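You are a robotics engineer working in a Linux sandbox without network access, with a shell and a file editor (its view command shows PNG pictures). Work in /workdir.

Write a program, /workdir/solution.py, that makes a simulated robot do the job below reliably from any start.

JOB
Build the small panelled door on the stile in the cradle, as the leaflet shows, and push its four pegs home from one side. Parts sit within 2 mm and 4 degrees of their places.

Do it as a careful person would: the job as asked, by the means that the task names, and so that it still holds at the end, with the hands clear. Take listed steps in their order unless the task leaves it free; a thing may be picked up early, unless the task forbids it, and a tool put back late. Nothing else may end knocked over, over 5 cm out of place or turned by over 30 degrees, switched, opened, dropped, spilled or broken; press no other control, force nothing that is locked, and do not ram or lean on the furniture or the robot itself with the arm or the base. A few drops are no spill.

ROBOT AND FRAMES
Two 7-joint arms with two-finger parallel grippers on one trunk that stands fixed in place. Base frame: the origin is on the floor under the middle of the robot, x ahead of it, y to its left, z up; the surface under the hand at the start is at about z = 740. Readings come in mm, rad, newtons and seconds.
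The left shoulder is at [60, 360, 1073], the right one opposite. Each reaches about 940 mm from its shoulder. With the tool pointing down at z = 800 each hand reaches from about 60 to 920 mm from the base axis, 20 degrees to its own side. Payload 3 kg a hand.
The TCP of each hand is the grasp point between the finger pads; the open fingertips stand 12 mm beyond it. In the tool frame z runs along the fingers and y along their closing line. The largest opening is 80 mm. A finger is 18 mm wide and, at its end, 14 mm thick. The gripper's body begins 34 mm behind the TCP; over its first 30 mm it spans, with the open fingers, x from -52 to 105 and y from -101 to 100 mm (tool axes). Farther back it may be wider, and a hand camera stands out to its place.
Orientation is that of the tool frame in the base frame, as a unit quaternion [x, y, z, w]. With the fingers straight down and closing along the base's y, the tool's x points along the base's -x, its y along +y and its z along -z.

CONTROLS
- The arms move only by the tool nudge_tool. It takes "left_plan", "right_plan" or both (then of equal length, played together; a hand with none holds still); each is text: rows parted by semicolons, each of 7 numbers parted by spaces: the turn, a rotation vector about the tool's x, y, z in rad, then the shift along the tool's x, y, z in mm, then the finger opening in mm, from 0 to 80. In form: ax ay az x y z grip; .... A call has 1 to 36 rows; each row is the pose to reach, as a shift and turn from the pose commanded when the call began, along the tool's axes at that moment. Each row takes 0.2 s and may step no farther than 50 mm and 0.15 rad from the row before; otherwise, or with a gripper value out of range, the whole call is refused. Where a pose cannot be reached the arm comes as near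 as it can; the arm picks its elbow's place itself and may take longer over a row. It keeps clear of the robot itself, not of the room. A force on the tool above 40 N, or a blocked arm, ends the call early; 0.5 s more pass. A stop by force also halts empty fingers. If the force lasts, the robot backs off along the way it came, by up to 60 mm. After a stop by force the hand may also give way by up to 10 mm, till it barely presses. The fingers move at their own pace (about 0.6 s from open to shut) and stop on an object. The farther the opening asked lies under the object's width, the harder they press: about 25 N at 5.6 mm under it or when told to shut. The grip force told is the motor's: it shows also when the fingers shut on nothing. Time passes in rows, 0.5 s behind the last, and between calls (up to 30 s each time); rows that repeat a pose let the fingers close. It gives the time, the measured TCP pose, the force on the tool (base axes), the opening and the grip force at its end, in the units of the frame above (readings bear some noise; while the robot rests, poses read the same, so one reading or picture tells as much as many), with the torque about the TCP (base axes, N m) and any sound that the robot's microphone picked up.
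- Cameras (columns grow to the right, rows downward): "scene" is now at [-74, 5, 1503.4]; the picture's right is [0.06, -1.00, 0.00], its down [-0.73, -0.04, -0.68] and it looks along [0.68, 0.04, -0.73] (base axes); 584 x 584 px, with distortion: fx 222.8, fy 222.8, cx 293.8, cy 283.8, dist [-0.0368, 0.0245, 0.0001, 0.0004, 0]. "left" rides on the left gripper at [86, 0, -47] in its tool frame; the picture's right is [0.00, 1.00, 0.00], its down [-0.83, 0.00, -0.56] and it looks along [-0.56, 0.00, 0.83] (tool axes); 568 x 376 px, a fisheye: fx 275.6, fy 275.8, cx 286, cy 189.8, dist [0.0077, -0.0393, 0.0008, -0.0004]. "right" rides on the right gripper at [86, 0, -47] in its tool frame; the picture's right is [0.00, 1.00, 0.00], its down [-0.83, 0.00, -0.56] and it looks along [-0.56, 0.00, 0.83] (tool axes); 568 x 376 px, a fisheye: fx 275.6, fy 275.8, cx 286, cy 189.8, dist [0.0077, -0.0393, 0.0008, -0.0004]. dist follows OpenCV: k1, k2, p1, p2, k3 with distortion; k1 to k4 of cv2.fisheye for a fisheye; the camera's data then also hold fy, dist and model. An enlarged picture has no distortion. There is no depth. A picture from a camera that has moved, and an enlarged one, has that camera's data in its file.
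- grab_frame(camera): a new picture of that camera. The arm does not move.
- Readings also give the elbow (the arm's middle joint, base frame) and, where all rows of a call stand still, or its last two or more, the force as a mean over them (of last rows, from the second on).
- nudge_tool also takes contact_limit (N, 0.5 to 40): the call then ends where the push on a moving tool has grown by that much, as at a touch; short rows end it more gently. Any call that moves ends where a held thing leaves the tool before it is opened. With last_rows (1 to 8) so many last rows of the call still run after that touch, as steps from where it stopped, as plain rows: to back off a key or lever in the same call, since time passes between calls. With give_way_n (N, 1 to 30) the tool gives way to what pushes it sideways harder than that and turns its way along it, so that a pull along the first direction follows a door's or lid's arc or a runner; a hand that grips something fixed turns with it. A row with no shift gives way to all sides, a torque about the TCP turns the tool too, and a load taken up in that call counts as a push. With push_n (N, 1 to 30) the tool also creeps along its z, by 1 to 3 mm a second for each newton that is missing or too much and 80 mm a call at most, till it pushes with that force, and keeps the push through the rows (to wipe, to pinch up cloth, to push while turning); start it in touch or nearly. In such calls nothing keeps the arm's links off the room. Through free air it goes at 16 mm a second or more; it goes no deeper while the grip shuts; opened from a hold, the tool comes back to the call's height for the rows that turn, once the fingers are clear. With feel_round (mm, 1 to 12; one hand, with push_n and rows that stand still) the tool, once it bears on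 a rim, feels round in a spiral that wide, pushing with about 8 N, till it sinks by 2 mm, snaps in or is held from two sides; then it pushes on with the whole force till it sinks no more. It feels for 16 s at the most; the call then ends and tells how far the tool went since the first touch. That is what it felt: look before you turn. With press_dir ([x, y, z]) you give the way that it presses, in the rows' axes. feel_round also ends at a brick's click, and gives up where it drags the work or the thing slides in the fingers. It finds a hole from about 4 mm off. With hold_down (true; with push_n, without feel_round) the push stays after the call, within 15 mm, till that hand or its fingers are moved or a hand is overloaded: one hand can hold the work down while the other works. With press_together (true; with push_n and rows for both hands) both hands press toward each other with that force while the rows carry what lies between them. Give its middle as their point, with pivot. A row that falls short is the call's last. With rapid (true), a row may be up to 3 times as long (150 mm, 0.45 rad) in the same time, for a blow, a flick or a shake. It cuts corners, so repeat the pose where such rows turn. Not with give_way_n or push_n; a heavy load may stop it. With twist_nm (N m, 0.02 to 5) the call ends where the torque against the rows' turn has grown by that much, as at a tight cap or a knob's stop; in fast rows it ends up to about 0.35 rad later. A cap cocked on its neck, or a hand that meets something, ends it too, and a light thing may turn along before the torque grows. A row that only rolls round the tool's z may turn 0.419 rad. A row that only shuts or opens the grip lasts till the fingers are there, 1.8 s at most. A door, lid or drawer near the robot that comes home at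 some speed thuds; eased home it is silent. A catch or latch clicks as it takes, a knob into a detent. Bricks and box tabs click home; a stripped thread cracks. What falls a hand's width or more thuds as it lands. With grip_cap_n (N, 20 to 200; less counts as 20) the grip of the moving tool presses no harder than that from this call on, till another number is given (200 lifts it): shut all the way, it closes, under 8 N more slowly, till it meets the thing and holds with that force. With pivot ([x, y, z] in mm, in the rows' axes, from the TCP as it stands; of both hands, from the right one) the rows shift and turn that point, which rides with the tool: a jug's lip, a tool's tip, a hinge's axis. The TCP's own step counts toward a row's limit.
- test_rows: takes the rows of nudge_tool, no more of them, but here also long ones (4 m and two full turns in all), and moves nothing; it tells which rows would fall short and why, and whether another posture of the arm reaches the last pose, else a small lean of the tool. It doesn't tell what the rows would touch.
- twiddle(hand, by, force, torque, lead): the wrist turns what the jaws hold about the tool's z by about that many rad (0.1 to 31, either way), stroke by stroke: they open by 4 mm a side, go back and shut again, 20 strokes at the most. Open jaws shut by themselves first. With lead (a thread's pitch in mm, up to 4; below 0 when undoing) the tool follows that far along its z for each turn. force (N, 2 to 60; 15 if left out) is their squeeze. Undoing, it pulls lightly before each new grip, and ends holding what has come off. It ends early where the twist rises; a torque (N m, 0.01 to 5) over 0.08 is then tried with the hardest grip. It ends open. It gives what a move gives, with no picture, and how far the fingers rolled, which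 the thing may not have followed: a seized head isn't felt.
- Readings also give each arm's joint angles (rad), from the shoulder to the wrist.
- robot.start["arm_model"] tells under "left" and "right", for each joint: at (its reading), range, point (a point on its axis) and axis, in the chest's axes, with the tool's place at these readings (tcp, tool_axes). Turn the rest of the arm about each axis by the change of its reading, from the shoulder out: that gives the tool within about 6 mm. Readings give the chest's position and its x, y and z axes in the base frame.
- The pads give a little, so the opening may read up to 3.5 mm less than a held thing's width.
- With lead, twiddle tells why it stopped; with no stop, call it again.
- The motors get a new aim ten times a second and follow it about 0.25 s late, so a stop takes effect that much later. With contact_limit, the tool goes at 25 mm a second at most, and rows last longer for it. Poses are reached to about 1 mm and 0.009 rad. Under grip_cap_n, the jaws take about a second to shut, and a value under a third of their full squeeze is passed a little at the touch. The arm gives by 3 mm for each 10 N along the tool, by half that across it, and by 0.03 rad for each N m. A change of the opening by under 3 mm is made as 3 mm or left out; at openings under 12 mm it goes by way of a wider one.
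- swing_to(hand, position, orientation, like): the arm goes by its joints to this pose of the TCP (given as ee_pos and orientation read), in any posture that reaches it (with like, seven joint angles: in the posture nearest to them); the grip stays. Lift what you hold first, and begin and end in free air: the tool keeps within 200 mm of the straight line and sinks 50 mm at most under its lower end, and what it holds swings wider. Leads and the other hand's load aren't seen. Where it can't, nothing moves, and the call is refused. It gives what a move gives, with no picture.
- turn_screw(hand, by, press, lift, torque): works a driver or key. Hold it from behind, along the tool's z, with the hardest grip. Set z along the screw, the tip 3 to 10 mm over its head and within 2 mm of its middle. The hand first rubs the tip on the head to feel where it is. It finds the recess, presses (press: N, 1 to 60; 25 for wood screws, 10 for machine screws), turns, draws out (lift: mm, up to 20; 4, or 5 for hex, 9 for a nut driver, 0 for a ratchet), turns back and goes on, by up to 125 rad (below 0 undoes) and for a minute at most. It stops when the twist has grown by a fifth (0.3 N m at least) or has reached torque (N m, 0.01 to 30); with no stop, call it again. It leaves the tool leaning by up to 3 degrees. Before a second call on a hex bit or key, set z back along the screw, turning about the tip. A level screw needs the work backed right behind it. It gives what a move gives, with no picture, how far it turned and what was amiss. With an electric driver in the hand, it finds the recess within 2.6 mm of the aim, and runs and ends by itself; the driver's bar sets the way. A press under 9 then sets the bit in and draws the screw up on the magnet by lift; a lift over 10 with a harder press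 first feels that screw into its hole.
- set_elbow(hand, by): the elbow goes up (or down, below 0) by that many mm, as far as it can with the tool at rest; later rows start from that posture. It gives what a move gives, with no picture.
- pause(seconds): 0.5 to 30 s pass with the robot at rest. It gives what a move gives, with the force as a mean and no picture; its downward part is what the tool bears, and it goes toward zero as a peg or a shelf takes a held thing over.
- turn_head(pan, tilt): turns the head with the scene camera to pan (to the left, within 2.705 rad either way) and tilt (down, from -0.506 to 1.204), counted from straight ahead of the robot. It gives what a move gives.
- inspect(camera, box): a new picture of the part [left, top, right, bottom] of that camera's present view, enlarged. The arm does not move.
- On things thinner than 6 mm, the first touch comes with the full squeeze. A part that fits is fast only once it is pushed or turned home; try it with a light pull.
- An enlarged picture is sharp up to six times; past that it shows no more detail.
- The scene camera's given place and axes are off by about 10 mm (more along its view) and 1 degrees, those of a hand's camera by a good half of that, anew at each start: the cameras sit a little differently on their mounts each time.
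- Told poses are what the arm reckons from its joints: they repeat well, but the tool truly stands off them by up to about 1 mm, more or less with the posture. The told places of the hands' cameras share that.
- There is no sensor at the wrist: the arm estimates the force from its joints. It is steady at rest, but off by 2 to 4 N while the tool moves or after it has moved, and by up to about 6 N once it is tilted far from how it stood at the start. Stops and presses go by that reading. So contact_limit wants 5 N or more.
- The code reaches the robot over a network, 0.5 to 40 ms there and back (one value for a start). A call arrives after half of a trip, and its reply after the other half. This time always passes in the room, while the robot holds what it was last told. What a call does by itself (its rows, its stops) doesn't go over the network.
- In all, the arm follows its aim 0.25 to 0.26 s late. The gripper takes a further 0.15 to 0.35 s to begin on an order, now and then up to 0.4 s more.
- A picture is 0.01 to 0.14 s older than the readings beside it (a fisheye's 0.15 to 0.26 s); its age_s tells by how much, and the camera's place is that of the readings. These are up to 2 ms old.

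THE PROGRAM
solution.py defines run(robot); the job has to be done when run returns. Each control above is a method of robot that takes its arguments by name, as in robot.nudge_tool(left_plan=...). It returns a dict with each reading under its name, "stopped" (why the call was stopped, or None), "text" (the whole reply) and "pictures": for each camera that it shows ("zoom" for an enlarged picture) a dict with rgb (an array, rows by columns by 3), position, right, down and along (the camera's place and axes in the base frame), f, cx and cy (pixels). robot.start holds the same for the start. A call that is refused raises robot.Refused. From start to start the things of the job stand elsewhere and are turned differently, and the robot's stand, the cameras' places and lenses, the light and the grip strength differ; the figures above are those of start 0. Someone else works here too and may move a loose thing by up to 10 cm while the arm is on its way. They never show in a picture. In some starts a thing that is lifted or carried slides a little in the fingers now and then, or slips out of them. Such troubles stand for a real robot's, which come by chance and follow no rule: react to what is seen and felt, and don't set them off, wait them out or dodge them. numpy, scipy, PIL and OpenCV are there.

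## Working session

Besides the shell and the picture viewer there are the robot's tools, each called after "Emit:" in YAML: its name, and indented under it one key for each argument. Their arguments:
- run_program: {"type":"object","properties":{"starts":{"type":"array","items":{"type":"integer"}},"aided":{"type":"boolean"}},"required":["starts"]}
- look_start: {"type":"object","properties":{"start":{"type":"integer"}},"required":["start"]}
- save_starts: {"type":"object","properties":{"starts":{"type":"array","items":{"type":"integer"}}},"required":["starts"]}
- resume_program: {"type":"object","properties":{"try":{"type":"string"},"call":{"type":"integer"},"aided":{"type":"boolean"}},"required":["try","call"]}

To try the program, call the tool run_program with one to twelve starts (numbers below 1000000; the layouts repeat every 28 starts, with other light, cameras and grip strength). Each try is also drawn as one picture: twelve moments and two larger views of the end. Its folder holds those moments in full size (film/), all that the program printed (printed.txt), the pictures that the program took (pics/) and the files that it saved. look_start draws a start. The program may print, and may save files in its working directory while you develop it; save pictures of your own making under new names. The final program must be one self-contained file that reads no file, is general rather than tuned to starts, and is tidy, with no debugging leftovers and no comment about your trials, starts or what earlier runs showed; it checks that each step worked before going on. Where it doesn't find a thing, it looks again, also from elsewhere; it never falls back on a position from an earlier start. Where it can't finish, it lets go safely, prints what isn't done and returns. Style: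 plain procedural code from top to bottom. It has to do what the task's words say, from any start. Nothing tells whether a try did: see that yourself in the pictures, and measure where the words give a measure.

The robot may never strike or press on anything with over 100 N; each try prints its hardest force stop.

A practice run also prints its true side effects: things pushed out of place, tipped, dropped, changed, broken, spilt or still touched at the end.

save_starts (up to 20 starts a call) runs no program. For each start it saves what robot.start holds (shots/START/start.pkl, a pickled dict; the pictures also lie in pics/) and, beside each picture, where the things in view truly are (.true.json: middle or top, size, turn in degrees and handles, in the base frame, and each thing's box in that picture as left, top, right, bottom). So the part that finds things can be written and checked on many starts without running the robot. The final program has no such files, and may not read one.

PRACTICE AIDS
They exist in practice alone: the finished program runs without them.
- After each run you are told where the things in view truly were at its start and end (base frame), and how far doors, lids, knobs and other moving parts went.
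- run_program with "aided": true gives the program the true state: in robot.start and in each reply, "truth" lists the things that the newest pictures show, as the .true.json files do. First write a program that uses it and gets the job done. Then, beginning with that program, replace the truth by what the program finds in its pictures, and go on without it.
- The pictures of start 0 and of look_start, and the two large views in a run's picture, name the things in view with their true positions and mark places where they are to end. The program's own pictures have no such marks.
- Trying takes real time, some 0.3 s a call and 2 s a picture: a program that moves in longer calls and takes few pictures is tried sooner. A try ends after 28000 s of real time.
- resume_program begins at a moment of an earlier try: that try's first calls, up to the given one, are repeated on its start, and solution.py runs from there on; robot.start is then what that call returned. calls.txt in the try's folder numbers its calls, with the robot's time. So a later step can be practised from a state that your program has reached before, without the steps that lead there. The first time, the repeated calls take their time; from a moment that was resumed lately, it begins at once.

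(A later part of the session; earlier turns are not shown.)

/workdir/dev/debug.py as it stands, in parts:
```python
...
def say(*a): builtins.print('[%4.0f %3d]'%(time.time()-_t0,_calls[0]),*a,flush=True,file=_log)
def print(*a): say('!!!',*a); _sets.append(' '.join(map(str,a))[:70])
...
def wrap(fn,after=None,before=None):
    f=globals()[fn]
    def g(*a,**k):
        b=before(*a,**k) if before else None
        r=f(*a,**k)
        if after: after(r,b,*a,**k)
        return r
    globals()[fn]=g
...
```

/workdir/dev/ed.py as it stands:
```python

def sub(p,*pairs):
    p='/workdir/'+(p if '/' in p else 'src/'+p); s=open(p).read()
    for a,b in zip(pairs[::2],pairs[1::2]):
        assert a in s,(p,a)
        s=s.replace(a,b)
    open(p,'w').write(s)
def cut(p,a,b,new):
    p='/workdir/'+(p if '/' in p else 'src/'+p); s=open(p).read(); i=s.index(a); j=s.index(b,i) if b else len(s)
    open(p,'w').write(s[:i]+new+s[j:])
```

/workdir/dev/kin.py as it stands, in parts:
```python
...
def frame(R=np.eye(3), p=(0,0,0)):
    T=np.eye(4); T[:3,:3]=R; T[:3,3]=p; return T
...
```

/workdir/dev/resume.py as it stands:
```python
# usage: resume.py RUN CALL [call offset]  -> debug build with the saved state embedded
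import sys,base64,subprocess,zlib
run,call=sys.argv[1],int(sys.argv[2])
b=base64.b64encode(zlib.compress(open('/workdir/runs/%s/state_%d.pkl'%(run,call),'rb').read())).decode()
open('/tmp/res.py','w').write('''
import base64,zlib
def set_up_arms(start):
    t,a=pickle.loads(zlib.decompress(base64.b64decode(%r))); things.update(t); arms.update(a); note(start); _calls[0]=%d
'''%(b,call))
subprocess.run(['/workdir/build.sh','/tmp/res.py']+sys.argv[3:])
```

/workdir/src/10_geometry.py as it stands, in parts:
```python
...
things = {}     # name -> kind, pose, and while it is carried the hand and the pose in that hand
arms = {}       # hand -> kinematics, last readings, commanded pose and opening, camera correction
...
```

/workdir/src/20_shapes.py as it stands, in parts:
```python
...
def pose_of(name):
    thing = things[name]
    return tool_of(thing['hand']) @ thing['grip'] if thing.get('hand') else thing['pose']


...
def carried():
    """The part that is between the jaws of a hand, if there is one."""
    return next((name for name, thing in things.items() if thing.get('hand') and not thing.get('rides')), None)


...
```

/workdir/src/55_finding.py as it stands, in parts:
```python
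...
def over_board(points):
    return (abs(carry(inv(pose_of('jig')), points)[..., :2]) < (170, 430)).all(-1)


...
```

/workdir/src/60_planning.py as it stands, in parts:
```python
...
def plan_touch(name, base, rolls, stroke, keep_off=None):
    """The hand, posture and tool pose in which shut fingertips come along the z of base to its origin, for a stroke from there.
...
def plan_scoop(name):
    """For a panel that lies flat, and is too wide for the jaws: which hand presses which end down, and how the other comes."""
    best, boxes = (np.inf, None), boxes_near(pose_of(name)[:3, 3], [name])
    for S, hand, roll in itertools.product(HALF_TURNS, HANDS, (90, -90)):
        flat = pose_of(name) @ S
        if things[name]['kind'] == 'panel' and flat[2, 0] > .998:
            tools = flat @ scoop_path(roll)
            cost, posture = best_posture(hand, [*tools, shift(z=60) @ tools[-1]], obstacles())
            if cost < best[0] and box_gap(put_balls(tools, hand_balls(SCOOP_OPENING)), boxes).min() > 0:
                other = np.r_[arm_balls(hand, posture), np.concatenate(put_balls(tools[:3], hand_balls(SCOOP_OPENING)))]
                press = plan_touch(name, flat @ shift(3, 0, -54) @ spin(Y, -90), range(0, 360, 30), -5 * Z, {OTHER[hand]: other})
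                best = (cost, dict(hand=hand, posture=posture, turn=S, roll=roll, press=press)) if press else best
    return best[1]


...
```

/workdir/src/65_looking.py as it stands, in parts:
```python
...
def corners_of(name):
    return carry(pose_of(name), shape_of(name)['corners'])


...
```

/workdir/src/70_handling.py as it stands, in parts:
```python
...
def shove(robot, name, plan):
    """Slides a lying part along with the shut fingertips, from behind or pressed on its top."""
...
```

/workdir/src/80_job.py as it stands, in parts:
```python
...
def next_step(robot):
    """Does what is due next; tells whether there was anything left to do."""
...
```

View /tmp/m.jpg

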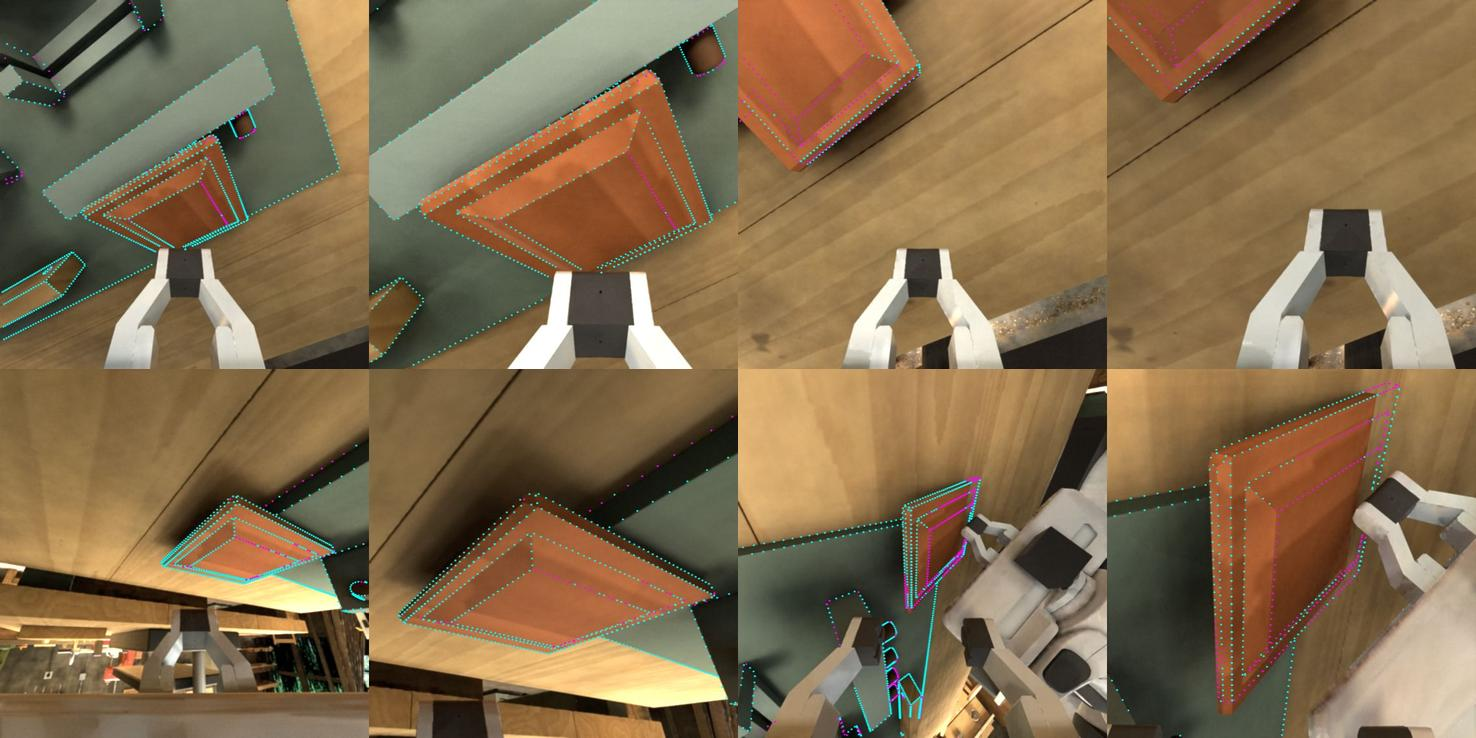

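```bash
cd /workdir && python3 - <<'EOF'
exec(open('/workdir/dev/ed.py').read())
sub('60_planning.py',"""        if things[name]['kind'] == 'panel' and flat[2, 0] > .998:""",
"""        if things[name]['kind'] == 'panel' and flat[2, 0] > .998 and len(set(over_board(corners_of(name)))) == 1:""")
EOF
cat > dev/x_flat.py <<'EOF'
def _run(robot):
    set_up_arms(robot.start); n='near panel'
    next_step(robot)
    for way,roll in ((Y,0),(Y,90)):
        T=pose_of(n); plan=plan_touch(n,frame(np.c_[np.cross(Z, way), way, -Z], T[:3,3]+7*Z),(roll,roll+180),way*60)
        try: shove(robot,n,dict(plan,on_top=True))
        except Setback as e: print(e)
    for _ in range(2):
        try: next_step(robot)
        except Setback as e: print(e)
        if carried(): break
_lo=loose
def loose(kind=None): return [n for n in _lo(kind) if n!='far panel']
wrap('glide',lambda r,b,robot,hand,T,*a,**k: ('push_n' in k or k.get('contact_limit') in (8,12) and a[0]==4) and say('  glide',r,arms[hand]['pose'][:3,3],arms[hand]['force']))
EOF
python3 - <<'EOF'
import pickle,shutil,os
print([f for f in os.listdir('/workdir/runs/058_start71') if 'state' in f])
EOF
python3 dev/resume.py 058_start71 481 dev/x_flat.py && echo ok
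```

```text
['state_309.pkl', 'state_481.pkl', 'state_464.pkl', 'state_515.pkl', 'state_294.pkl']
ok
```

Emit:
resume_program:
  try: "058_start71"
  call: 481

```text
start 71: the program ran to its end; ended at 801 s after 71 calls; force stops 0; side effects: none; picture: runs/059_start71/film.png
truly, at the start (base frame, mm): end rail middle [772.0, 462.0, 763.0], turned 11.0 degrees; end rail middle [858.0, 316.0, 763.0], turned -160.0 degrees; middle rail middle [764.0, 262.0, 763.0], turned -24.0 degrees; raised panel middle [820.0, -210.0, 812.0], turned -90.0 degrees; raised panel middle [895.0, -210.0, 812.0], turned -90.0 degrees; grooved stile middle [672.0, 90.0, 772.0], turned -90.0 degrees; door peg middle [723.0, -155.0, 792.0], turned -90.0 degrees; door peg middle [723.0, -195.0, 792.0], turned -90.0 degrees; door peg middle [723.0, -235.0, 792.0], turned -90.0 degrees; door peg middle [723.0, -275.0, 792.0], turned -90.0 degrees; grooved stile middle [790.0, 80.0, 796.0], turned -90.0 degrees; door jig board middle [790.0, 80.0, 772.0], turned -90.0 degrees
truly, at the end (base frame, mm): end rail middle [790.0, 206.0, 868.0], turned -90.0 degrees; end rail middle [790.0, -46.0, 868.0], turned 90.0 degrees; middle rail middle [790.0, 80.0, 868.0], turned -89.0 degrees; raised panel middle [495.0, -226.0, 747.0], turned -90.0 degrees; raised panel middle [895.0, -210.0, 812.0], turned -90.0 degrees; grooved stile middle [672.0, 90.0, 772.0], turned -90.0 degrees; door peg middle [723.0, -155.0, 792.0], turned -92.0 degrees; door peg middle [723.0, -195.0, 792.0], turned -91.0 degrees; grooved stile middle [790.0, 80.0, 796.0], turned -90.0 degrees; door jig board middle [790.0, 80.0, 772.0], turned -90.0 degrees
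truly, parts that move: veneer press platen slides from 0 (shut) to 50 (open) mm: 0 at the start, 0 to 0 on the way, 0 at the end
fitted 3 proud [0.0, 0.1, 0.2] ['the near panel did not tip up'] 1
```

```bash
cd /workdir && cut -c1-180 runs/059_start71/log.txt | grep -v "votes\|---\| gap [lr]"
```

```text
[ 202 481] shove near panel right False [-176.7   -10.27    0.  ] [   0.5     0.03   -0.87  716.54 -323.97  771.31]
[ 211 488]  refit v1 near panel score 0.64 n [122] moved [-0.5  0.1  0.1 -0.1  0.6  0.1] at [ 638.8 -328.6  759.2] views [0.51] [0.4]
[ 241 494]  push right asked 177.0 went 176.9 limit 8 True F [ 0.4 -2.7  2. ]
[ 245 498]  refit v2 near panel score 0.49 n [396] moved [-10.3   2.  -78.4  -0.8   0.5  -0.1] at [ 560.8 -335.   748.3] views [0.42] [1.2]
[ 245 498] shove near panel right True [ 0. 60.  0.] [   0.      0.     -1.    560.78 -334.97  767.35]
[ 251 506]  refit v3 near panel score 0.61 n [523] moved [-0.5 -0.1 -0.1  0.1 -0.9  0.1] at [ 560.7 -334.9  747.8] views [0.59] [1.]
[ 262 509]   glide True [ 561.2 -274.6  766.3] [-2.1 -4.5  6.7]
[ 266 513]  refit v4 near panel score 0.59 n [523] moved [ -0.5 -56.9   1.8  -2.3  -0.   -0.1] at [ 559.9 -278.   747.6] views [0.61] [1.]
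[ 266 513] shove near panel right True [ 0. 60.  0.] [   0.      0.     -1.    559.87 -277.99  766.56]
[ 271 518]  refit v5 near panel score 0.56 n [538] moved [-0.4 -0.2 -0.2 -0.1  0.1  0.4] at [ 559.7 -277.8  747.1] views [0.55] [1.]
[ 278 521]   glide True [ 559.7 -217.9  766.3] [-3.6 -0.7  4.6]
[ 282 525]  refit v6 near panel score 0.52 n [512] moved [  0.2 -50.9   2.5   0.1   0.1  -0.8] at [ 562.  -226.9  747.8] views [0.56] [1.2]
[ 291 525] shove near panel right True [-65.    -0.39  -0.  ] [   0.      0.     -1.    561.94 -226.84  766.78]
[ 300 530]  refit v7 near panel score 0.58 n [437] moved [-0.7 -0.1 -0.1 -0.2  0.4  0.8] at [ 561.9 -226.8  747.1] views [0.44] [2.]
[ 310 533]   glide True [ 496.7 -226.   766.3] [1.8 1.  6.3]
[ 314 537]  refit v8 near panel score 0.58 n [477] moved [  0.3   0.1 -65.2   0.1  -0.   -0.2] at [ 496.7 -227.1  746.8] views [0.48] [1.4]
[ 315 537] scoop near panel left 90 [ 496.69 -227.11  746.84] [-1. -0.] [-0.24  0.44 -0.87]
[ 321 543]  refit v9 near panel score 0.69 n [530] moved [-0.1 -0.  -0.1  0.1 -0.1 -0.2] at [ 496.6 -227.1  746.7] views [0.59] [1.5]
[ 323 545]  push right asked 14.0 went 3.8 limit 6 False F [-2.4  1.4  3.4]
[ 329 551]  refit v10 near panel score 0.38 n [519] moved [-3.5  2.  -1.6 -2.7 -5.   1.1] at [ 499.9 -225.1  751.6] views [0.44] [1.5]
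[ 331 552] !!! the near panel did not tip up
[ 331 552] end; robot time 109
```

```bash
cd /workdir && ls && wc -l src/*.py && ls runs | tail -8 && ls runs/059_start71 | head -80
```

```text
build.sh
data
dev
keep
pics
runs
shots
solution.py
src
start0
    86 src/10_geometry.py
   178 src/20_shapes.py
    48 src/25_door.py
   174 src/30_arm.py
   151 src/40_motion.py
   205 src/50_seeing.py
   236 src/55_finding.py
   346 src/60_planning.py
   176 src/65_looking.py
   290 src/70_handling.py
   131 src/75_joining.py
   138 src/80_job.py
  2159 total
052_start78
053_start71
054_start77
055_start71
056_start71
057_start71
058_start71
059_start71
calls.txt
film
film.png
finds.pkl
log.txt
pics
printed.txt
refits.pkl
solution.py
state_481.pkl
state_525.pkl
state_537.pkl
v001_near_panel.jpg
v002_near_panel.jpg
v003_near_panel.jpg
v004_near_panel.jpg
v005_near_panel.jpg
v006_near_panel.jpg
v007_near_panel.jpg
v008_near_panel.jpg
v009_near_panel.jpg
v010_near_panel.jpg
```

```bash
cd /workdir && cat src/10_*.py src/20_*.py src/25_*.py
```

```text
"""Builds the panelled door: middle rail, end rails, panels, top stile, pegs.

Every part is found by fitting its edges to pictures from the hand cameras. It is picked up,
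passed from hand to hand where reach or grip demand it, lined up over its joint by sight, pushed
home and measured again. Lengths are in mm; poses are 4 x 4 matrices in the base frame.
"""
import itertools

import cv2
import numpy as np
from scipy.spatial.transform import Rotation

HANDS = ('left', 'right')
OTHER = {'left': 'right', 'right': 'left'}
SIDE = {'left': 1, 'right': -1}
X, Y, Z = np.eye(3)
inv = np.linalg.inv
norm = np.linalg.norm
dice = np.random.default_rng(0)

things = {}     # name -> kind, pose, and while it is carried the hand and the pose in that hand
arms = {}       # hand -> kinematics, last readings, commanded pose and opening, camera correction


class Setback(Exception):
    """A step did not work; the caller looks again and tries anew."""


# ---------------------------------------------------------------- poses

def frame(R=np.eye(3), p=(0, 0, 0)):
    T = np.zeros(np.broadcast_shapes(np.shape(R)[:-2], np.shape(p)[:-1]) + (4, 4))
    T[..., :3, :3], T[..., :3, 3], T[..., 3, 3] = R, p, 1
    return T


def turn(axis, angle):
    K = np.cross(np.eye(3), axis)
    a = np.asarray(angle)[..., None, None]
    return np.eye(3) + np.sin(a) * K + (1 - np.cos(a)) * (K @ K)


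def shift(x=0, y=0, z=0):
    return frame(p=(x, y, z))


def spin(axis, degrees):
    return frame(turn(axis, np.radians(degrees)))


def twist(v):
    """The pose of a shift v[:3] and a rotation vector v[3:]."""
    v = np.asarray(v, float)
    return frame(Rotation.from_rotvec(v[..., 3:]).as_matrix(), v[..., :3])


def untwist(T):
    return np.r_[T[:3, 3], Rotation.from_matrix(T[:3, :3]).as_rotvec()]


def apart(A, B):
    """Distance and angle in degrees between two poses."""
    d = untwist(inv(A) @ B)
    return norm(d[:3]), np.degrees(norm(d[3:]))


def flip(R):
    return np.swapaxes(R, -1, -2)


def rotate(R, v):
    return (R @ np.asarray(v)[..., None])[..., 0]


def carry(T, points):
    return np.asarray(points, float) @ flip(T[..., :3, :3]) + (T[..., None, :3, 3] if T.ndim > 2 else T[:3, 3])


def unit(v):
    return v / (norm(v, axis=-1, keepdims=True) + 1e-12)


def grid(*axes):
    return np.array(list(itertools.product(*axes)), float)


# ---------------------------------------------------------------- shapes of the parts and the jig

def block(x, y, z, narrow=None):
    """Corners of a block; narrow = (axis, insets) draws in its second face along that axis."""
    corners = grid(x, y, z).reshape(2, 2, 2, 3)
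    if narrow:
        face = np.moveaxis(corners, narrow[0], 0)[1]
        face -= np.sign(face - face.mean((0, 1))) * narrow[1]
    return corners


def ring(centre, radius, count=12):
    """A circle round the x axis, as segments."""
    a = np.arange(count + 1) * 2 * np.pi / count
    p = np.array(centre) + radius / np.cos(np.pi / count) * np.c_[0 * a, np.cos(a), np.sin(a)]
    return list(zip(p, p[1:]))


def sample_lines(lines, step):
    points, ways = [np.zeros((0, 3))], [np.zeros((0, 3))]
    for a, b in np.array(lines, float):
        n = max(1, int(norm(b - a) / step))
        points.append(a + (b - a) * (np.arange(n)[:, None] + .5) / n)
        ways.append(np.tile(unit(b - a), (n, 1)))
    return np.concatenate(points), np.concatenate(ways)


def block_edges(blocks):
    return [e for c in blocks for axis in range(3) for e in np.moveaxis(c, axis, 2).reshape(4, 2, 3)]


def as_boxes(blocks):
    """Middles and half sizes."""
    return np.array([[c.mean((0, 1, 2)), np.ptp(c.reshape(8, 3), axis=0) / 2] for c in blocks])


def make_shape(blocks, bulk, step, lines=(), own_edges=True):
    """blocks hide what is behind them and give the edges to look for; bulk is what can collide."""
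    planes = []
    for c in blocks:
        for face in itertools.chain(*(np.moveaxis(c, axis, 0) for axis in range(3))):
            n = unit(np.cross(face[1, 1] - face[0, 0], face[1, 0] - face[0, 1]))
            n *= np.sign(n @ (face.mean((0, 1)) - c.mean((0, 1, 2))))
            planes.append(np.r_[n, n @ face[0, 0]])
    planes = np.array(planes)
    points, ways = sample_lines(block_edges(blocks) if own_edges else [], step)
    u = unit(np.cross(ways, [.31, .53, .79]))
    filled = np.zeros(len(points))
    for a in np.arange(72) * np.pi / 36:
        near = points + .1 * (u * np.cos(a) + np.cross(ways, u) * np.sin(a))
        outside = (near @ planes[:, :3].T - planes[:, 3]).reshape(len(near), len(blocks), 6).max(2)
        filled += (outside.min(1) < 1e-6) / 72
    crease = (abs(filled - .5) > .025) & (filled < .97)
    more_points, more_ways = sample_lines(lines, step)
    points = np.r_[points[crease], more_points]
    return dict(planes=planes.astype(np.float32), points=points, ways=np.r_[ways[crease], more_ways],
                normals=np.zeros_like(points), boxes=as_boxes(bulk), skin=sample_lines(block_edges(bulk), 6)[0],
                corners=np.reshape(bulk, (-1, 3)), radius=norm(blocks, axis=-1).max())


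def rail_shape(core, drilled=False):
    """x through the faces, z along the rail. core is the span of y that the grooves leave."""
    blocks = [block((-3.5, 3.5), core, (-52, 52))]
    holes = []
    for k in (-1, 1):
        blocks += [block((3.5 * k, 11 * k), (-20, 20), (-52, 52)), block((-3.9, 3.9), (-13, 13), (52 * k, 77.8 * k)),
                   block((-3.9, 3.9), (-13, 13), (77.8 * k, 81 * k), (2, (2.1, 2.1, 0)))]
        if drilled:
            holes += ring((-3.9, 0, 67 * k), 4.35) + ring((3.9, 0, 67 * k), 4.35)
    bulk = [block((-11, 11), (-20, 20), (-52, 52)), block((-4, 4), (-13, 13), (-81, 81))]
    return make_shape(blocks, bulk, 2.2, holes)


def stile_shape():
    """x through the faces, y along the stile, groove and mortises towards +z."""
    cuts = (-150, -139.4, -112.8, -13.3, 13.3, 112.8, 139.4, 150)
    blocks = [block((-11, 11), y, (-20, 20)) for y in (cuts[:2], cuts[-2:])]
    for i in range(1, 6):
        half, floor = (4.25, -10) if i % 2 else (3.45, 13)
        blocks += [block(x, cuts[i:i + 2], (-20, 20)) for x in ((-11, -half), (half, 11))]
        blocks.append(block((-half, half), cuts[i:i + 2], (-20, floor)))
    holes = [line for centre in grid((-11, 11), (-126.1, 126.1), [5.1]) for line in ring(centre, 4.35)]
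    return make_shape(blocks, [block((-11, 11), (-150, 150), (-20, 20))], 3, holes)


def panel_shape():
    blocks = [block((-3, 3), (-48.9, 48.9), (-55.4, 55.4))]
    for k in (-1, 1):
        blocks += [block((3 * k, 7 * k), (-39.7, 39.7), (-49.2, 49.2), (0, (0, 11.2, 11.2))),
                   block((-3, 3), (-48.9, 48.9), (55.4 * k, 58.5 * k), (2, (1.8, 1.8, 0)))]
    bulk = [block((-3, 3), (-49, 49), (-58, 58)), block((-7, 7), (-30, 30), (-40, 40))]
    return make_shape(blocks, bulk, 3)


def peg_shape():
    """x towards the tip, from the shoulder under the head. Its sides show as outlines only."""
    blocks = [carry(spin(X, a), block(x, (-.9 * r, .9 * r), (-.37 * r, .37 * r)))
              for x, r in (((-13.4, 0), 6.5), ((0, 19.5), 3.9)) for a in (0, 45, 90, 135)]
    rims = ring((-14, 0, 0), 5.6, 20) + ring((0, 0, 0), 6.5, 20) + ring((21, 0, 0), 2.6, 12)
    bulk = [block((-14, 21), (-3.5, 3.5), (-3.5, 3.5)), block((-14, 0), (-5.5, 5.5), (-5.5, 5.5))]
    shape = make_shape(blocks, bulk, 3, rims, own_edges=False)
    side, ways = sample_lines([((-13, 6.5, 0), (0, 6.5, 0)), ((0, 3.9, 0), (18, 3.9, 0))], 1)
    for T in spin(X, np.arange(0, 360, 12)):
        for key, rows in (('points', carry(T, side)), ('ways', ways), ('normals', np.tile(T[:3, 1], (len(side), 1)))):
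            shape[key] = np.r_[shape[key], rows]
    return shape


def jig_shape():
    """The board with cradle, socket block, peg block and panel racks; z = 0 on the bench."""
    bulk = [block((-170, 170), (-430, 430), (0, 12)), block((-69.8, -44), (-375, -215), (12, 64))]
    for k in (-1, 1):
        bulk += [block((11.4 * k, 27 * k), (-95, 95), (12, 63)), block((-14, 14), (150.6 * k, 164 * k), (12, 52))]
        bulk += [block((x - 14, x + 14), (41 * k - 290, 58 * k - 290), (12, 52)) for x in (30, 105)]
    sockets = [block(x, (200, 400), (12, 44)) for x in ((-78, -64.5), (-55.5, -42))]
    sockets += [block((-64.5, -55.5), y, (12, 44)) for y in ((200, 216.3), (243.7, 286.3), (313.7, 356.3), (383.7, 400))]
    room = [block((-78, -42), (200, 400), (12, 44)), block((-12, 12), (-150, 150), (12, 36)),
            block((-600, 500), (-900, 900), (-80, 0)), block((-200, 400), (-1200, -640), (0, 330)),
            block((-150, 400), (620, 1000), (0, 130))]
    room += [block((195 + .6 * z, 500), (0, 460), (z, z + 45)) for z in range(0, 270, 45)]
    return make_shape(bulk + sockets, bulk + room, 5)


SHAPES = {'rail': rail_shape((-20, 20)), 'middle rail': rail_shape((-13, 13)), 'end rail': rail_shape((-20, 13), True),
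          'stile': stile_shape(), 'panel': panel_shape(), 'peg': peg_shape(), 'jig': jig_shape()}
HALF_TURNS = [np.eye(4), spin(Y, 180), spin(Z, 180), spin(X, 180)]
SYMMETRIES = {'middle rail': HALF_TURNS, 'end rail': HALF_TURNS[:2], 'stile': HALF_TURNS[::2],
              'panel': HALF_TURNS, 'peg': list(spin(X, np.arange(0, 360, 15)))}


def tool_of(hand):
    """Where the tool truly stands: the pose told, put right by what its camera last saw."""
    return arms[hand]['pose'] @ arms[hand]['error']


def pose_of(name):
    thing = things[name]
    return tool_of(thing['hand']) @ thing['grip'] if thing.get('hand') else thing['pose']


def set_pose(name, T):
    thing = things[name]
    thing.update(dict(grip=inv(tool_of(thing['hand'])) @ T) if thing.get('hand') else dict(pose=T))


def shape_of(name):
    return SHAPES[things[name]['kind']]


def held_by(hand):
    return [name for name, thing in things.items() if thing.get('hand') == hand]


def carried():
    """The part that is between the jaws of a hand, if there is one."""
    return next((name for name, thing in things.items() if thing.get('hand') and not thing.get('rides')), None)


def let_go(name, lost=False):
    things[name].update(pose=pose_of(name), hand=None, rides=False, lost=lost)


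def standing():
    """The things that are in no hand, and whose place is known."""
    return [name for name, thing in things.items() if not thing.get('hand') and not thing.get('lost')]


def loose(kind=None):
    """The parts that are still to be fitted."""
    return [name for name, thing in things.items()
            if name not in ('jig', 'stile') and not thing.get('joint') and kind in (None, thing['kind'])]


def fitted():
    """The name of the part in each joint that is filled."""
    return {thing['joint']: name for name, thing in things.items() if thing.get('joint')}


# ---------------------------------------------------------------- the door

UPSIDE_DOWN = spin(Y, 180)
# joint -> kind of part, the stile it is measured from, its seat there, the way in and how deep it goes
JOINTS = {'middle rail': ('middle rail', 'stile', shift(z=72), -Z, 29),
          'left end rail': ('end rail', 'stile', shift(0, 126.1, 72) @ spin(Z, 180), -Z, 29),
          'right end rail': ('end rail', 'stile', shift(0, -126.1, 72), -Z, 29),
          'left panel': ('panel', 'stile', shift(0, 63, 71.5), -Z, 140),
          'right panel': ('panel', 'stile', shift(0, -63, 71.5), -Z, 140),
          'top stile': ('stile', 'stile', shift(z=144) @ UPSIDE_DOWN, -Z, 29),
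          'lower left peg': ('peg', 'stile', shift(-11, 126.1, 5.1), X, 21),
          'lower right peg': ('peg', 'stile', shift(-11, -126.1, 5.1), X, 21),
          'upper left peg': ('peg', 'top stile', UPSIDE_DOWN @ shift(-11, 126.1, -5.1), X, 21),
          'upper right peg': ('peg', 'top stile', UPSIDE_DOWN @ shift(-11, -126.1, -5.1), X, 21)}


def seat_of(joint):
    return pose_of(JOINTS[joint][1]) @ JOINTS[joint][2]


def way_into(joint):
    return pose_of('stile')[:3, :3] @ JOINTS[joint][3]


def goal_for(joint, short=0):
    """Where a part has to go, or a little short of it. Panels and the top stile follow the lean of the rails."""
    kind, depth, way, T = JOINTS[joint][0], JOINTS[joint][4], way_into(joint), seat_of(joint)
    if kind in ('panel', 'stile'):
        leans = [carry(pose_of(name), 75 * Z) - carry(seat_of(rail), 75 * Z) for rail, name in fitted().items()
                 if 'rail' in rail and (kind == 'stile' or apart(seat_of(rail), T)[0] < 100)]
        T = frame(p=np.mean(leans, 0) * [1, 1, 0]) @ T
    return dict(joint=joint, pose=frame(p=-way * short) @ T, way=way, depth=depth - short, short=short, cost=short / 12 + .5 * (short > 0))


def entered(goal, missing):
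    """Whether a part that is so far from its goal must be in the joint. The door's top leans away from a peg that misses."""
    return goal['depth'] - missing > (14 if 'upper' in goal['joint'] else 5)


def misfit(name, joint):
    """How far a part still has to go into its joint, how far it is off sideways, and by how many degrees."""
    T, seat, way = pose_of(name), seat_of(joint), way_into(joint)
    offset = seat[:3, 3] - T[:3, 3]
    if things[name]['kind'] == 'peg':
        return offset @ way, norm(np.cross(offset, way)), np.degrees(np.arccos(min(1, T[:3, 0] @ way)))
    return offset @ way, norm(np.cross(offset, way)), apart(T, seat)[1]
```

```bash
cd /workdir && cat src/30_*.py src/40_*.py
```

```text
# ---------------------------------------------------------------- the arms: kinematics and clearance

def balls(radius, *axes):
    centres = grid(*axes)
    return np.c_[centres, np.full(len(centres), radius)]


PALM = np.r_[balls(19, [0], np.linspace(-84, 84, 9), (-54, -75, -96)), balls(7, (-7, 7), np.linspace(-90, 90, 15), [-41]),
             balls(28, [0], (-40, 0, 40), [-82]), balls(7, (-46, -36), (-10, 0, 10), (-52, -62, -72, -81)),
             balls(22, [90], [0], [-66]), balls(11, [42], [0], [-89]), balls(11, [62], [0], [-80]),
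             balls(26, [0], (-70, 70), [-135]), balls(49, [0], [0], (-145, -195, -245))]
FINGER = np.r_[balls(3.5, (-5.5, 0, 5.5), (3.5, 11), (-3, 3, 8.5)), balls(6, (-4.5, 4.5), [14], [-11]),
               balls(6, (-4.5, 4.5), [18.5], (-19, -28))]
PADS = grid(np.linspace(-8, 8, 5), [0], np.linspace(-5, 11, 5))
CAMERA = frame(np.array([[0, -.828, -.5607], [1, 0, 0], [0, -.5607, .828]]), (86, 0, -47))
DOWN = spin(Y, 180)


def hand_balls(opening):
    finger = FINGER + [0, opening / 2, 0, 0]
    return np.r_[PALM, finger, finger * [1, -1, 1, 1]]


def put_balls(T, spheres):
    centres = carry(T, spheres[:, :3])
    return np.concatenate([centres, np.broadcast_to(spheres[:, 3:], centres.shape[:-1] + (1,))], -1)


def set_up_arms(start):
    chest = frame(np.array(start['chest axes']).T, start['chest position'])
    for hand in HANDS:
        model = start['arm_model'][hand]
        tool = frame(Rotation.from_matrix(np.array(model['tool_axes']).T).as_matrix(), model['tcp'])
        arms[hand] = dict(at=np.array(model['at']), range=np.array(model['range']), tool=chest @ tool,
                          points=carry(chest, model['point']), axes=unit(rotate(chest[:3, :3], model['axis'])),
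                          opening=80, lens=np.eye(4), error=np.eye(4))
    note(start)
    for arm in arms.values():
        arm['aim'] = arm['pose']


def note(reply):
    for hand, arm in arms.items():
        arm['pose'] = frame(Rotation.from_quat(reply[hand + '_orientation']).as_matrix(), reply[hand + '_ee_pos'])
        arm['joints'] = np.array(reply[hand + '_joint angles'])
        arm['gap'] = reply[hand + '_finger_gap']
        arm['force'] = np.array(reply[hand + '_contact_force'])
    return reply


def forward(hand, joints):
    """Tool poses for rows of joint angles, and balls that cover the links."""
    arm = arms[hand]
    T, points, axes = np.eye(4), [], []
    for i, (point, axis) in enumerate(zip(arm['points'], arm['axes'])):
        R = turn(axis, joints[..., i] - arm['at'][i])
        T = T @ frame(R, point - R @ point)
        points.append(T[..., :3, :3] @ point + T[..., :3, 3])
        axes.append(T[..., :3, :3] @ axis)
    shoulder, elbow, wrist, plate = points[0], points[3], points[4], -SIDE[hand] * axes[5]
    root = elbow + (wrist - elbow) * .3
    root = wrist + axes[4] * ((root - wrist) * axes[4]).sum(-1, keepdims=True)
    links = [((shoulder + points[2]) / 2, 75), (elbow, 85), (root, 65), ((root + wrist) / 2, 55), (wrist, 66),
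             (wrist + 75 * plate, 52), ((root + wrist) / 2 + 60 * plate, 48)]
    return T @ arm['tool'], np.stack([np.concatenate([c, 0 * c[..., :1] + r], -1) for c, r in links], -2)


def angle_about(axis, a, b):
    return np.arctan2(np.cross(a, b) @ axis, (a * b).sum(-1) - (a @ axis) * (b @ axis))


def meet(axis_a, a, axis_b, b, branch):
    """The turns about two square axes that bring the vectors a and b together."""
    u, v = a @ axis_a, b @ axis_b
    w = branch * np.sqrt((b * b).sum(-1) - u * u - v * v)
    c = u[:, None] * axis_a + v[:, None] * axis_b + w[:, None] * np.cross(axis_a, axis_b)
    return angle_about(axis_a, a, c), angle_about(axis_b, b, c)


@np.errstate(invalid='ignore')
def postures(hand, T):
    """The joint angles that reach T, solved in closed form for each setting of the last joint."""
    arm = arms[hand]
    axes, points, limits = arm['axes'], arm['points'], arm['range']
    t7 = np.linspace(*limits[6], 140) - arm['at'][6]
    G, R7 = T @ inv(arm['tool']), turn(axes[6], -t7)
    reach = points[0] - carry(G, R7 @ (points[4] - points[6]) + points[6])
    u, v = points[4] - points[3], points[0] - points[3]
    bend = angle_about(axes[3], u, v)
    t4 = bend - np.sign(bend) * np.arccos((u @ u + v @ v - (reach ** 2).sum(1)) / (2 * norm(u) * norm(v)))
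    near = np.isfinite(t4)
    t7, t4, reach, R6 = t7[near], t4[near], reach[near], G[:3, :3] @ R7[near]
    R4, found = turn(axes[3], t4), []
    for branch in (-1, 1) if near.any() else ():
        t5, t6 = meet(axes[4], flip(R4) @ v - u, axes[5], rotate(flip(R6), reach), branch)
        R3 = R6 @ flip(R4 @ turn(axes[4], -t5) @ turn(axes[5], t6))
        for over in (-1, 1):
            t1, t2 = meet(axes[0], R3 @ axes[2], axes[1], axes[2] + 0 * reach, over)
            t3 = angle_about(axes[2], axes[1], flip(turn(axes[0], -t1) @ turn(axes[1], t2)) @ R3 @ axes[1])
            found.append(np.c_[-t1, t2, t3, t4, -t5, t6, t7] + arm['at'])
    middle = limits.mean(1)
    q = (np.concatenate(found + [np.zeros((0, 7))]) - middle + np.pi) % (2 * np.pi) - np.pi + middle
    return q[((q > limits[:, 0] + .12) & (q < limits[:, 1] - .12)).all(1) & (q[:, 3] > .66) & (abs(q[:, 0]) < 1.9)]


def nearest_posture(hand, T, like=None):
    """The joint angles for T that are most like the given or the present ones, in a list that is empty out of reach."""
    options = postures(hand, T)
    return list(options[np.argsort(norm(options - (arms[hand]['joints'] if like is None else like), axis=1))[:1]])


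def strain(hand, q):
    """Grows near the joints' limits, with a stretched arm and with the elbow swung aside."""
    limits = arms[hand]['range']
    tight = np.maximum(0, .45 - np.minimum(q - limits[:, 0], limits[:, 1] - q))
    return 12 * (tight ** 2).sum(-1) + 8 * np.maximum(0, 1 - q[..., 3]) ** 2 + .12 * (q[..., 0] ** 2 + q[..., 2] ** 2)


def obstacles(skip=()):
    """The boxes of everything but the named things: inverse poses and half sizes."""
    names = [name for name in things if name not in skip]
    if not names:
        return shift(z=-660)[None], np.array([[2000, 2000, 100.]])
    return (np.concatenate([inv(pose_of(name) @ frame(p=shape_of(name)['boxes'][:, 0])) for name in names]),
            np.concatenate([shape_of(name)['boxes'][:, 1] for name in names]))


def box_gap(spheres, boxes):
    """The least gap between each set of balls and the boxes; below 0 they overlap."""
    to_box, half = (np.float32(a) for a in boxes)
    sets = np.float32(spheres).reshape((-1,) + spheres.shape[-2:])
    gaps = []
    for s in np.array_split(sets, 1 + sets.size * len(half) // 400000):
        out = [abs(s[..., :3] @ to_box[:, k, :3].T + to_box[:, k, 3]) - half[:, k] for k in range(3)]
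        gap = np.sqrt(sum(np.maximum(d, 0) ** 2 for d in out)) + np.minimum(np.maximum(np.maximum(*out[:2]), out[2]), 0)
        gaps.append((gap.min(2) - s[..., 3]).min(1))
    return np.concatenate(gaps).reshape(spheres.shape[:-2])


def ball_gap(a, b):
    square = (a[..., :3] ** 2).sum(-1)[..., None] + (b[:, :3] ** 2).sum(1) - 2 * a[..., :3] @ b[:, :3].T
    return (np.sqrt(np.maximum(square, 0)) - a[..., 3:] - b[:, 3]).min((-1, -2))


def arm_balls(hand, q=None, load=False):
    """Balls that cover an arm and its hand, and with load also what it carries."""
    arm = arms[hand]
    T, links = forward(hand, arm['joints'] if q is None else q)
    spheres = hand_balls(arm['gap'])
    for name in held_by(hand) if load else ():
        skin = carry(things[name]['grip'], shape_of(name)['skin'][::2])
        spheres = np.r_[spheres, np.c_[skin, np.zeros(len(skin))]]
    return np.concatenate([links, put_balls(arm['pose'] if q is None else T, spheres)], -2)


def best_posture(hand, poses, boxes, clear_of=None):
    """The easiest posture at the first pose from which the arm can follow the others: cost and angles."""
    cost, stages = 0, []
    for T in poses:
        options = postures(hand, T)
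        if not len(options):
            return np.inf, None
        if stages:
            step = abs(stages[-1][:, None] - options).max(2)
            options, cost = options[step.argmin(1)], np.where(step.min(1) > .55, np.inf, cost)
        stages.append(options)
        cost = np.maximum(cost, strain(hand, options))
    links = np.concatenate(forward(hand, np.array(stages))[1], 1)
    cost = cost + np.where(box_gap(links, boxes) < 10, np.inf, 0)
    if clear_of is not None:
        cost = cost + np.where(ball_gap(links, clear_of) < 25, np.inf, 0)
    return cost.min(), stages[0][cost.argmin()]


# ---------------------------------------------------------------- moving

def glide(robot, hand, target, step=30, **limits):
    """Moves the tool in a straight line; tells whether it went all the way."""
    arm = arms[hand]
    way = untwist(inv(arm['aim']) @ target)
    count = int(min(36, max(1, np.ceil(norm(way[:3]) / step), np.ceil(norm(way[3:]) / .1))))
    rows = ';'.join(' '.join('%.5f' % v for v in (*way[3:] * k, *way[:3] * k, arm['opening']))
                    for k in np.arange(1, count + 1) / count)
    reply = note(robot.nudge_tool(**{hand + '_plan': rows}, **limits))
    stopped, arm['hindered'] = reply['stopped'], 'meet the other arm' in reply['text']
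    if stopped and "row's line" in stopped:
        gone = (inv(arm['aim']) @ arm['pose'])[:3, 3] @ unit(way[:3]) / max(norm(way[:3]), .1)
        arm['aim'] = arm['aim'] @ twist(way * gone)
    elif stopped or apart(arm['pose'], target)[0] > 4 + norm(arm['force']):
        arm['aim'] = arm['pose']
    else:
        arm['aim'] = target
    return arm['aim'] is target


def push(robot, hand, way, distance, force):
    """Moves slowly along the way until the force is met; tells whether it went the whole distance."""
    legs = int(np.ceil(distance / 50))
    return all(glide(robot, hand, frame(p=way * distance / legs) @ arms[hand]['aim'], 1.5, contact_limit=force)
               for _ in range(legs))


def set_jaws(robot, hand, opening):
    """Opens or shuts the jaws and waits till they stand still."""
    arm = arms[hand]
    arm['opening'] = min(opening, 80)
    for _ in range(4):
        before = arm['gap']
        note(robot.nudge_tool(**{hand + '_plan': ';'.join(['0 0 0 0 0 0 %.1f' % arm['opening']] * 3)}))
        if min(abs(arm['gap'] - before), abs(arm['gap'] - arm['opening'])) < 1:
            break


def drop_risk(hand, q):
    """Grows as the hand's load is carried high, or where it would fall behind the door or off the bench."""
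    x, y, z = np.moveaxis((forward(hand, q)[0] @ things[held_by(hand)[0]]['grip'])[..., :3, 3], -1, 0)
    outside = np.maximum(abs(x - pose_of('jig')[0, 3] + 240) - 130, abs(y) - 450)
    return (z - BENCH) / 100 + np.maximum(0, outside + (z - BENCH) / 3) / 25


def waypoints(hand, start, goal):
    """Postures to try on the way: drawn back from either end, with a load also low over the open bench, and some at random."""
    vias, limits = [], arms[hand]['range']
    for q in (start, goal):
        for back, up in ((60, 0), (0, 60), (0, 140), (120, 60), (180, 150)):
            vias += nearest_posture(hand, shift(-back / 2, 0, up) @ forward(hand, q)[0] @ shift(z=-back / 2), q)
    for name in held_by(hand)[:1]:
        first, last = (forward(hand, np.array([start, goal]))[0] @ things[name]['grip'])[:, :3, 3]
        for share, x, z in grid(np.linspace(0, 1, 5), (-110, -220), (110, 170, 250)):
            q, spot = start + share * (goal - start), (pose_of('jig')[0, 3] + x, (first + share * (last - first))[1], BENCH + z)
            load = forward(hand, q)[0] @ things[name]['grip']
            vias += nearest_posture(hand, frame(load[:3, :3], spot) @ inv(things[name]['grip']), q)
    mixed = start + (goal - start) * dice.uniform(0, 1, (240, 1)) + dice.normal(0, 1, (240, 7)) * dice.uniform(.1, .6, (240, 1))
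    mixed = np.clip(mixed, limits[:, 0] + .25, limits[:, 1] - .25)
    return vias, mixed[(mixed[:, 3] > .9) & (mixed[:, 3] < 2.6) & (forward(hand, mixed)[0][:, 0, 3] > 330)]


def route(hand, goal):
    """Postures through which the joints can go straight to the goal without touching anything."""
    start, boxes = arms[hand]['joints'], obstacles(held_by(hand) + held_by(OTHER[hand]))
    other = arm_balls(OTHER[hand], load=True)

    def room(q):
        spheres = arm_balls(hand, q, load=True)
        return np.minimum(box_gap(spheres, boxes), ball_gap(spheres[:, ::2], other[::2]) - 10)

    ends = np.array([start, goal])
    at_ends = room(ends)

    def free(a, b):
        q = np.linspace(a, b, int(abs(b - a).max() / .05) + 3)
        needed = np.minimum(30, at_ends - 2 + 60 * abs(q[:, None] - ends).max(2)).min(1)
        return all((room(q[k::4]) > needed[k::4]).all() for k in (2, 0, 1, 3) if len(q) > k)

    if not held_by(hand) and free(start, goal):
        return [goal]
    vias, mixed = waypoints(hand, start, goal)
    nodes = np.array([start, goal] + [q for q in vias if free(q, q)] + list(mixed[room(mixed) > 40][:60]))
    length, tested = norm(nodes[:, None] - nodes, axis=2) + .3, set()
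    if held_by(hand):
        length *= 1 + drop_risk(hand, np.linspace(nodes[:, None], nodes, 9)[1::2]).mean(0)
    for _ in range(250):
        cost, before = length[0].copy(), np.zeros(len(nodes), int)
        for _ in range(4):
            through = cost[:, None] + length
            before = np.where(through.min(0) < cost, through.argmin(0), before)
            cost = np.minimum(cost, through.min(0))
        if not np.isfinite(cost[1]):
            break
        path = [1]
        while path[0]:
            path.insert(0, before[path[0]])
        legs = [leg for leg in zip(path, path[1:]) if leg not in tested]
        for i, j in legs:
            if not free(nodes[i], nodes[j]):
                length[i, j] = length[j, i] = np.inf
                break
            tested.add((i, j))
        else:
            return list(nodes[path[1:]])
    raise Setback('no free way for the %s arm' % hand)


def swing(robot, hand, q, halvings=2):
    """One swing to the given joint angles; where that is refused, two of half the length."""
    arm, T = arms[hand], forward(hand, q)[0]
    try:
        reply = note(robot.swing_to(hand=hand, position=T[:3, 3].tolist(), like=q.tolist(),
                                    orientation=Rotation.from_matrix(T[:3, :3]).as_quat().tolist()))
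    except robot.Refused as refusal:
        if not halvings:
            raise Setback('the %s arm would not swing: %s' % (hand, refusal))
        swing(robot, hand, (arm['joints'] + q) / 2, halvings - 1)
        return swing(robot, hand, q, halvings - 1)
    if reply['stopped'] or apart(arm['pose'], T)[0] > 5:
        arm['aim'] = arm['pose']
        raise Setback('the %s arm stopped on its way: %s' % (hand, reply['stopped']))
    arm['aim'] = T


def travel(robot, hand, goal):
    """Takes the arm through free air to the given joint angles, in short swings."""
    arm, stride = arms[hand], .55 if held_by(hand) else .8
    arm['error'] = np.eye(4)
    for via in route(hand, goal):
        count = int(np.ceil(max(abs((via - arm['joints']) * [1, 1, 1, 1, 1, 1, .4]).max() / stride, .01)))
        for q in np.linspace(arm['joints'], via, count + 1)[1:]:
            swing(robot, hand, q)


def resting_posture(hand):
    """The arm on its own side, above and before the jig."""
    if 'rest' not in arms[hand]:
        options = postures(hand, shift(470, 380 * SIDE[hand], 1090) @ DOWN)
        arms[hand]['rest'] = options[strain(hand, options).argmin()]
    return arms[hand]['rest']


def resting_arm(hand):
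    return arm_balls(hand, resting_posture(hand))


def rest(robot, hand):
    if abs(arms[hand]['joints'] - resting_posture(hand)).max() > .15:
        travel(robot, hand, resting_posture(hand))
```

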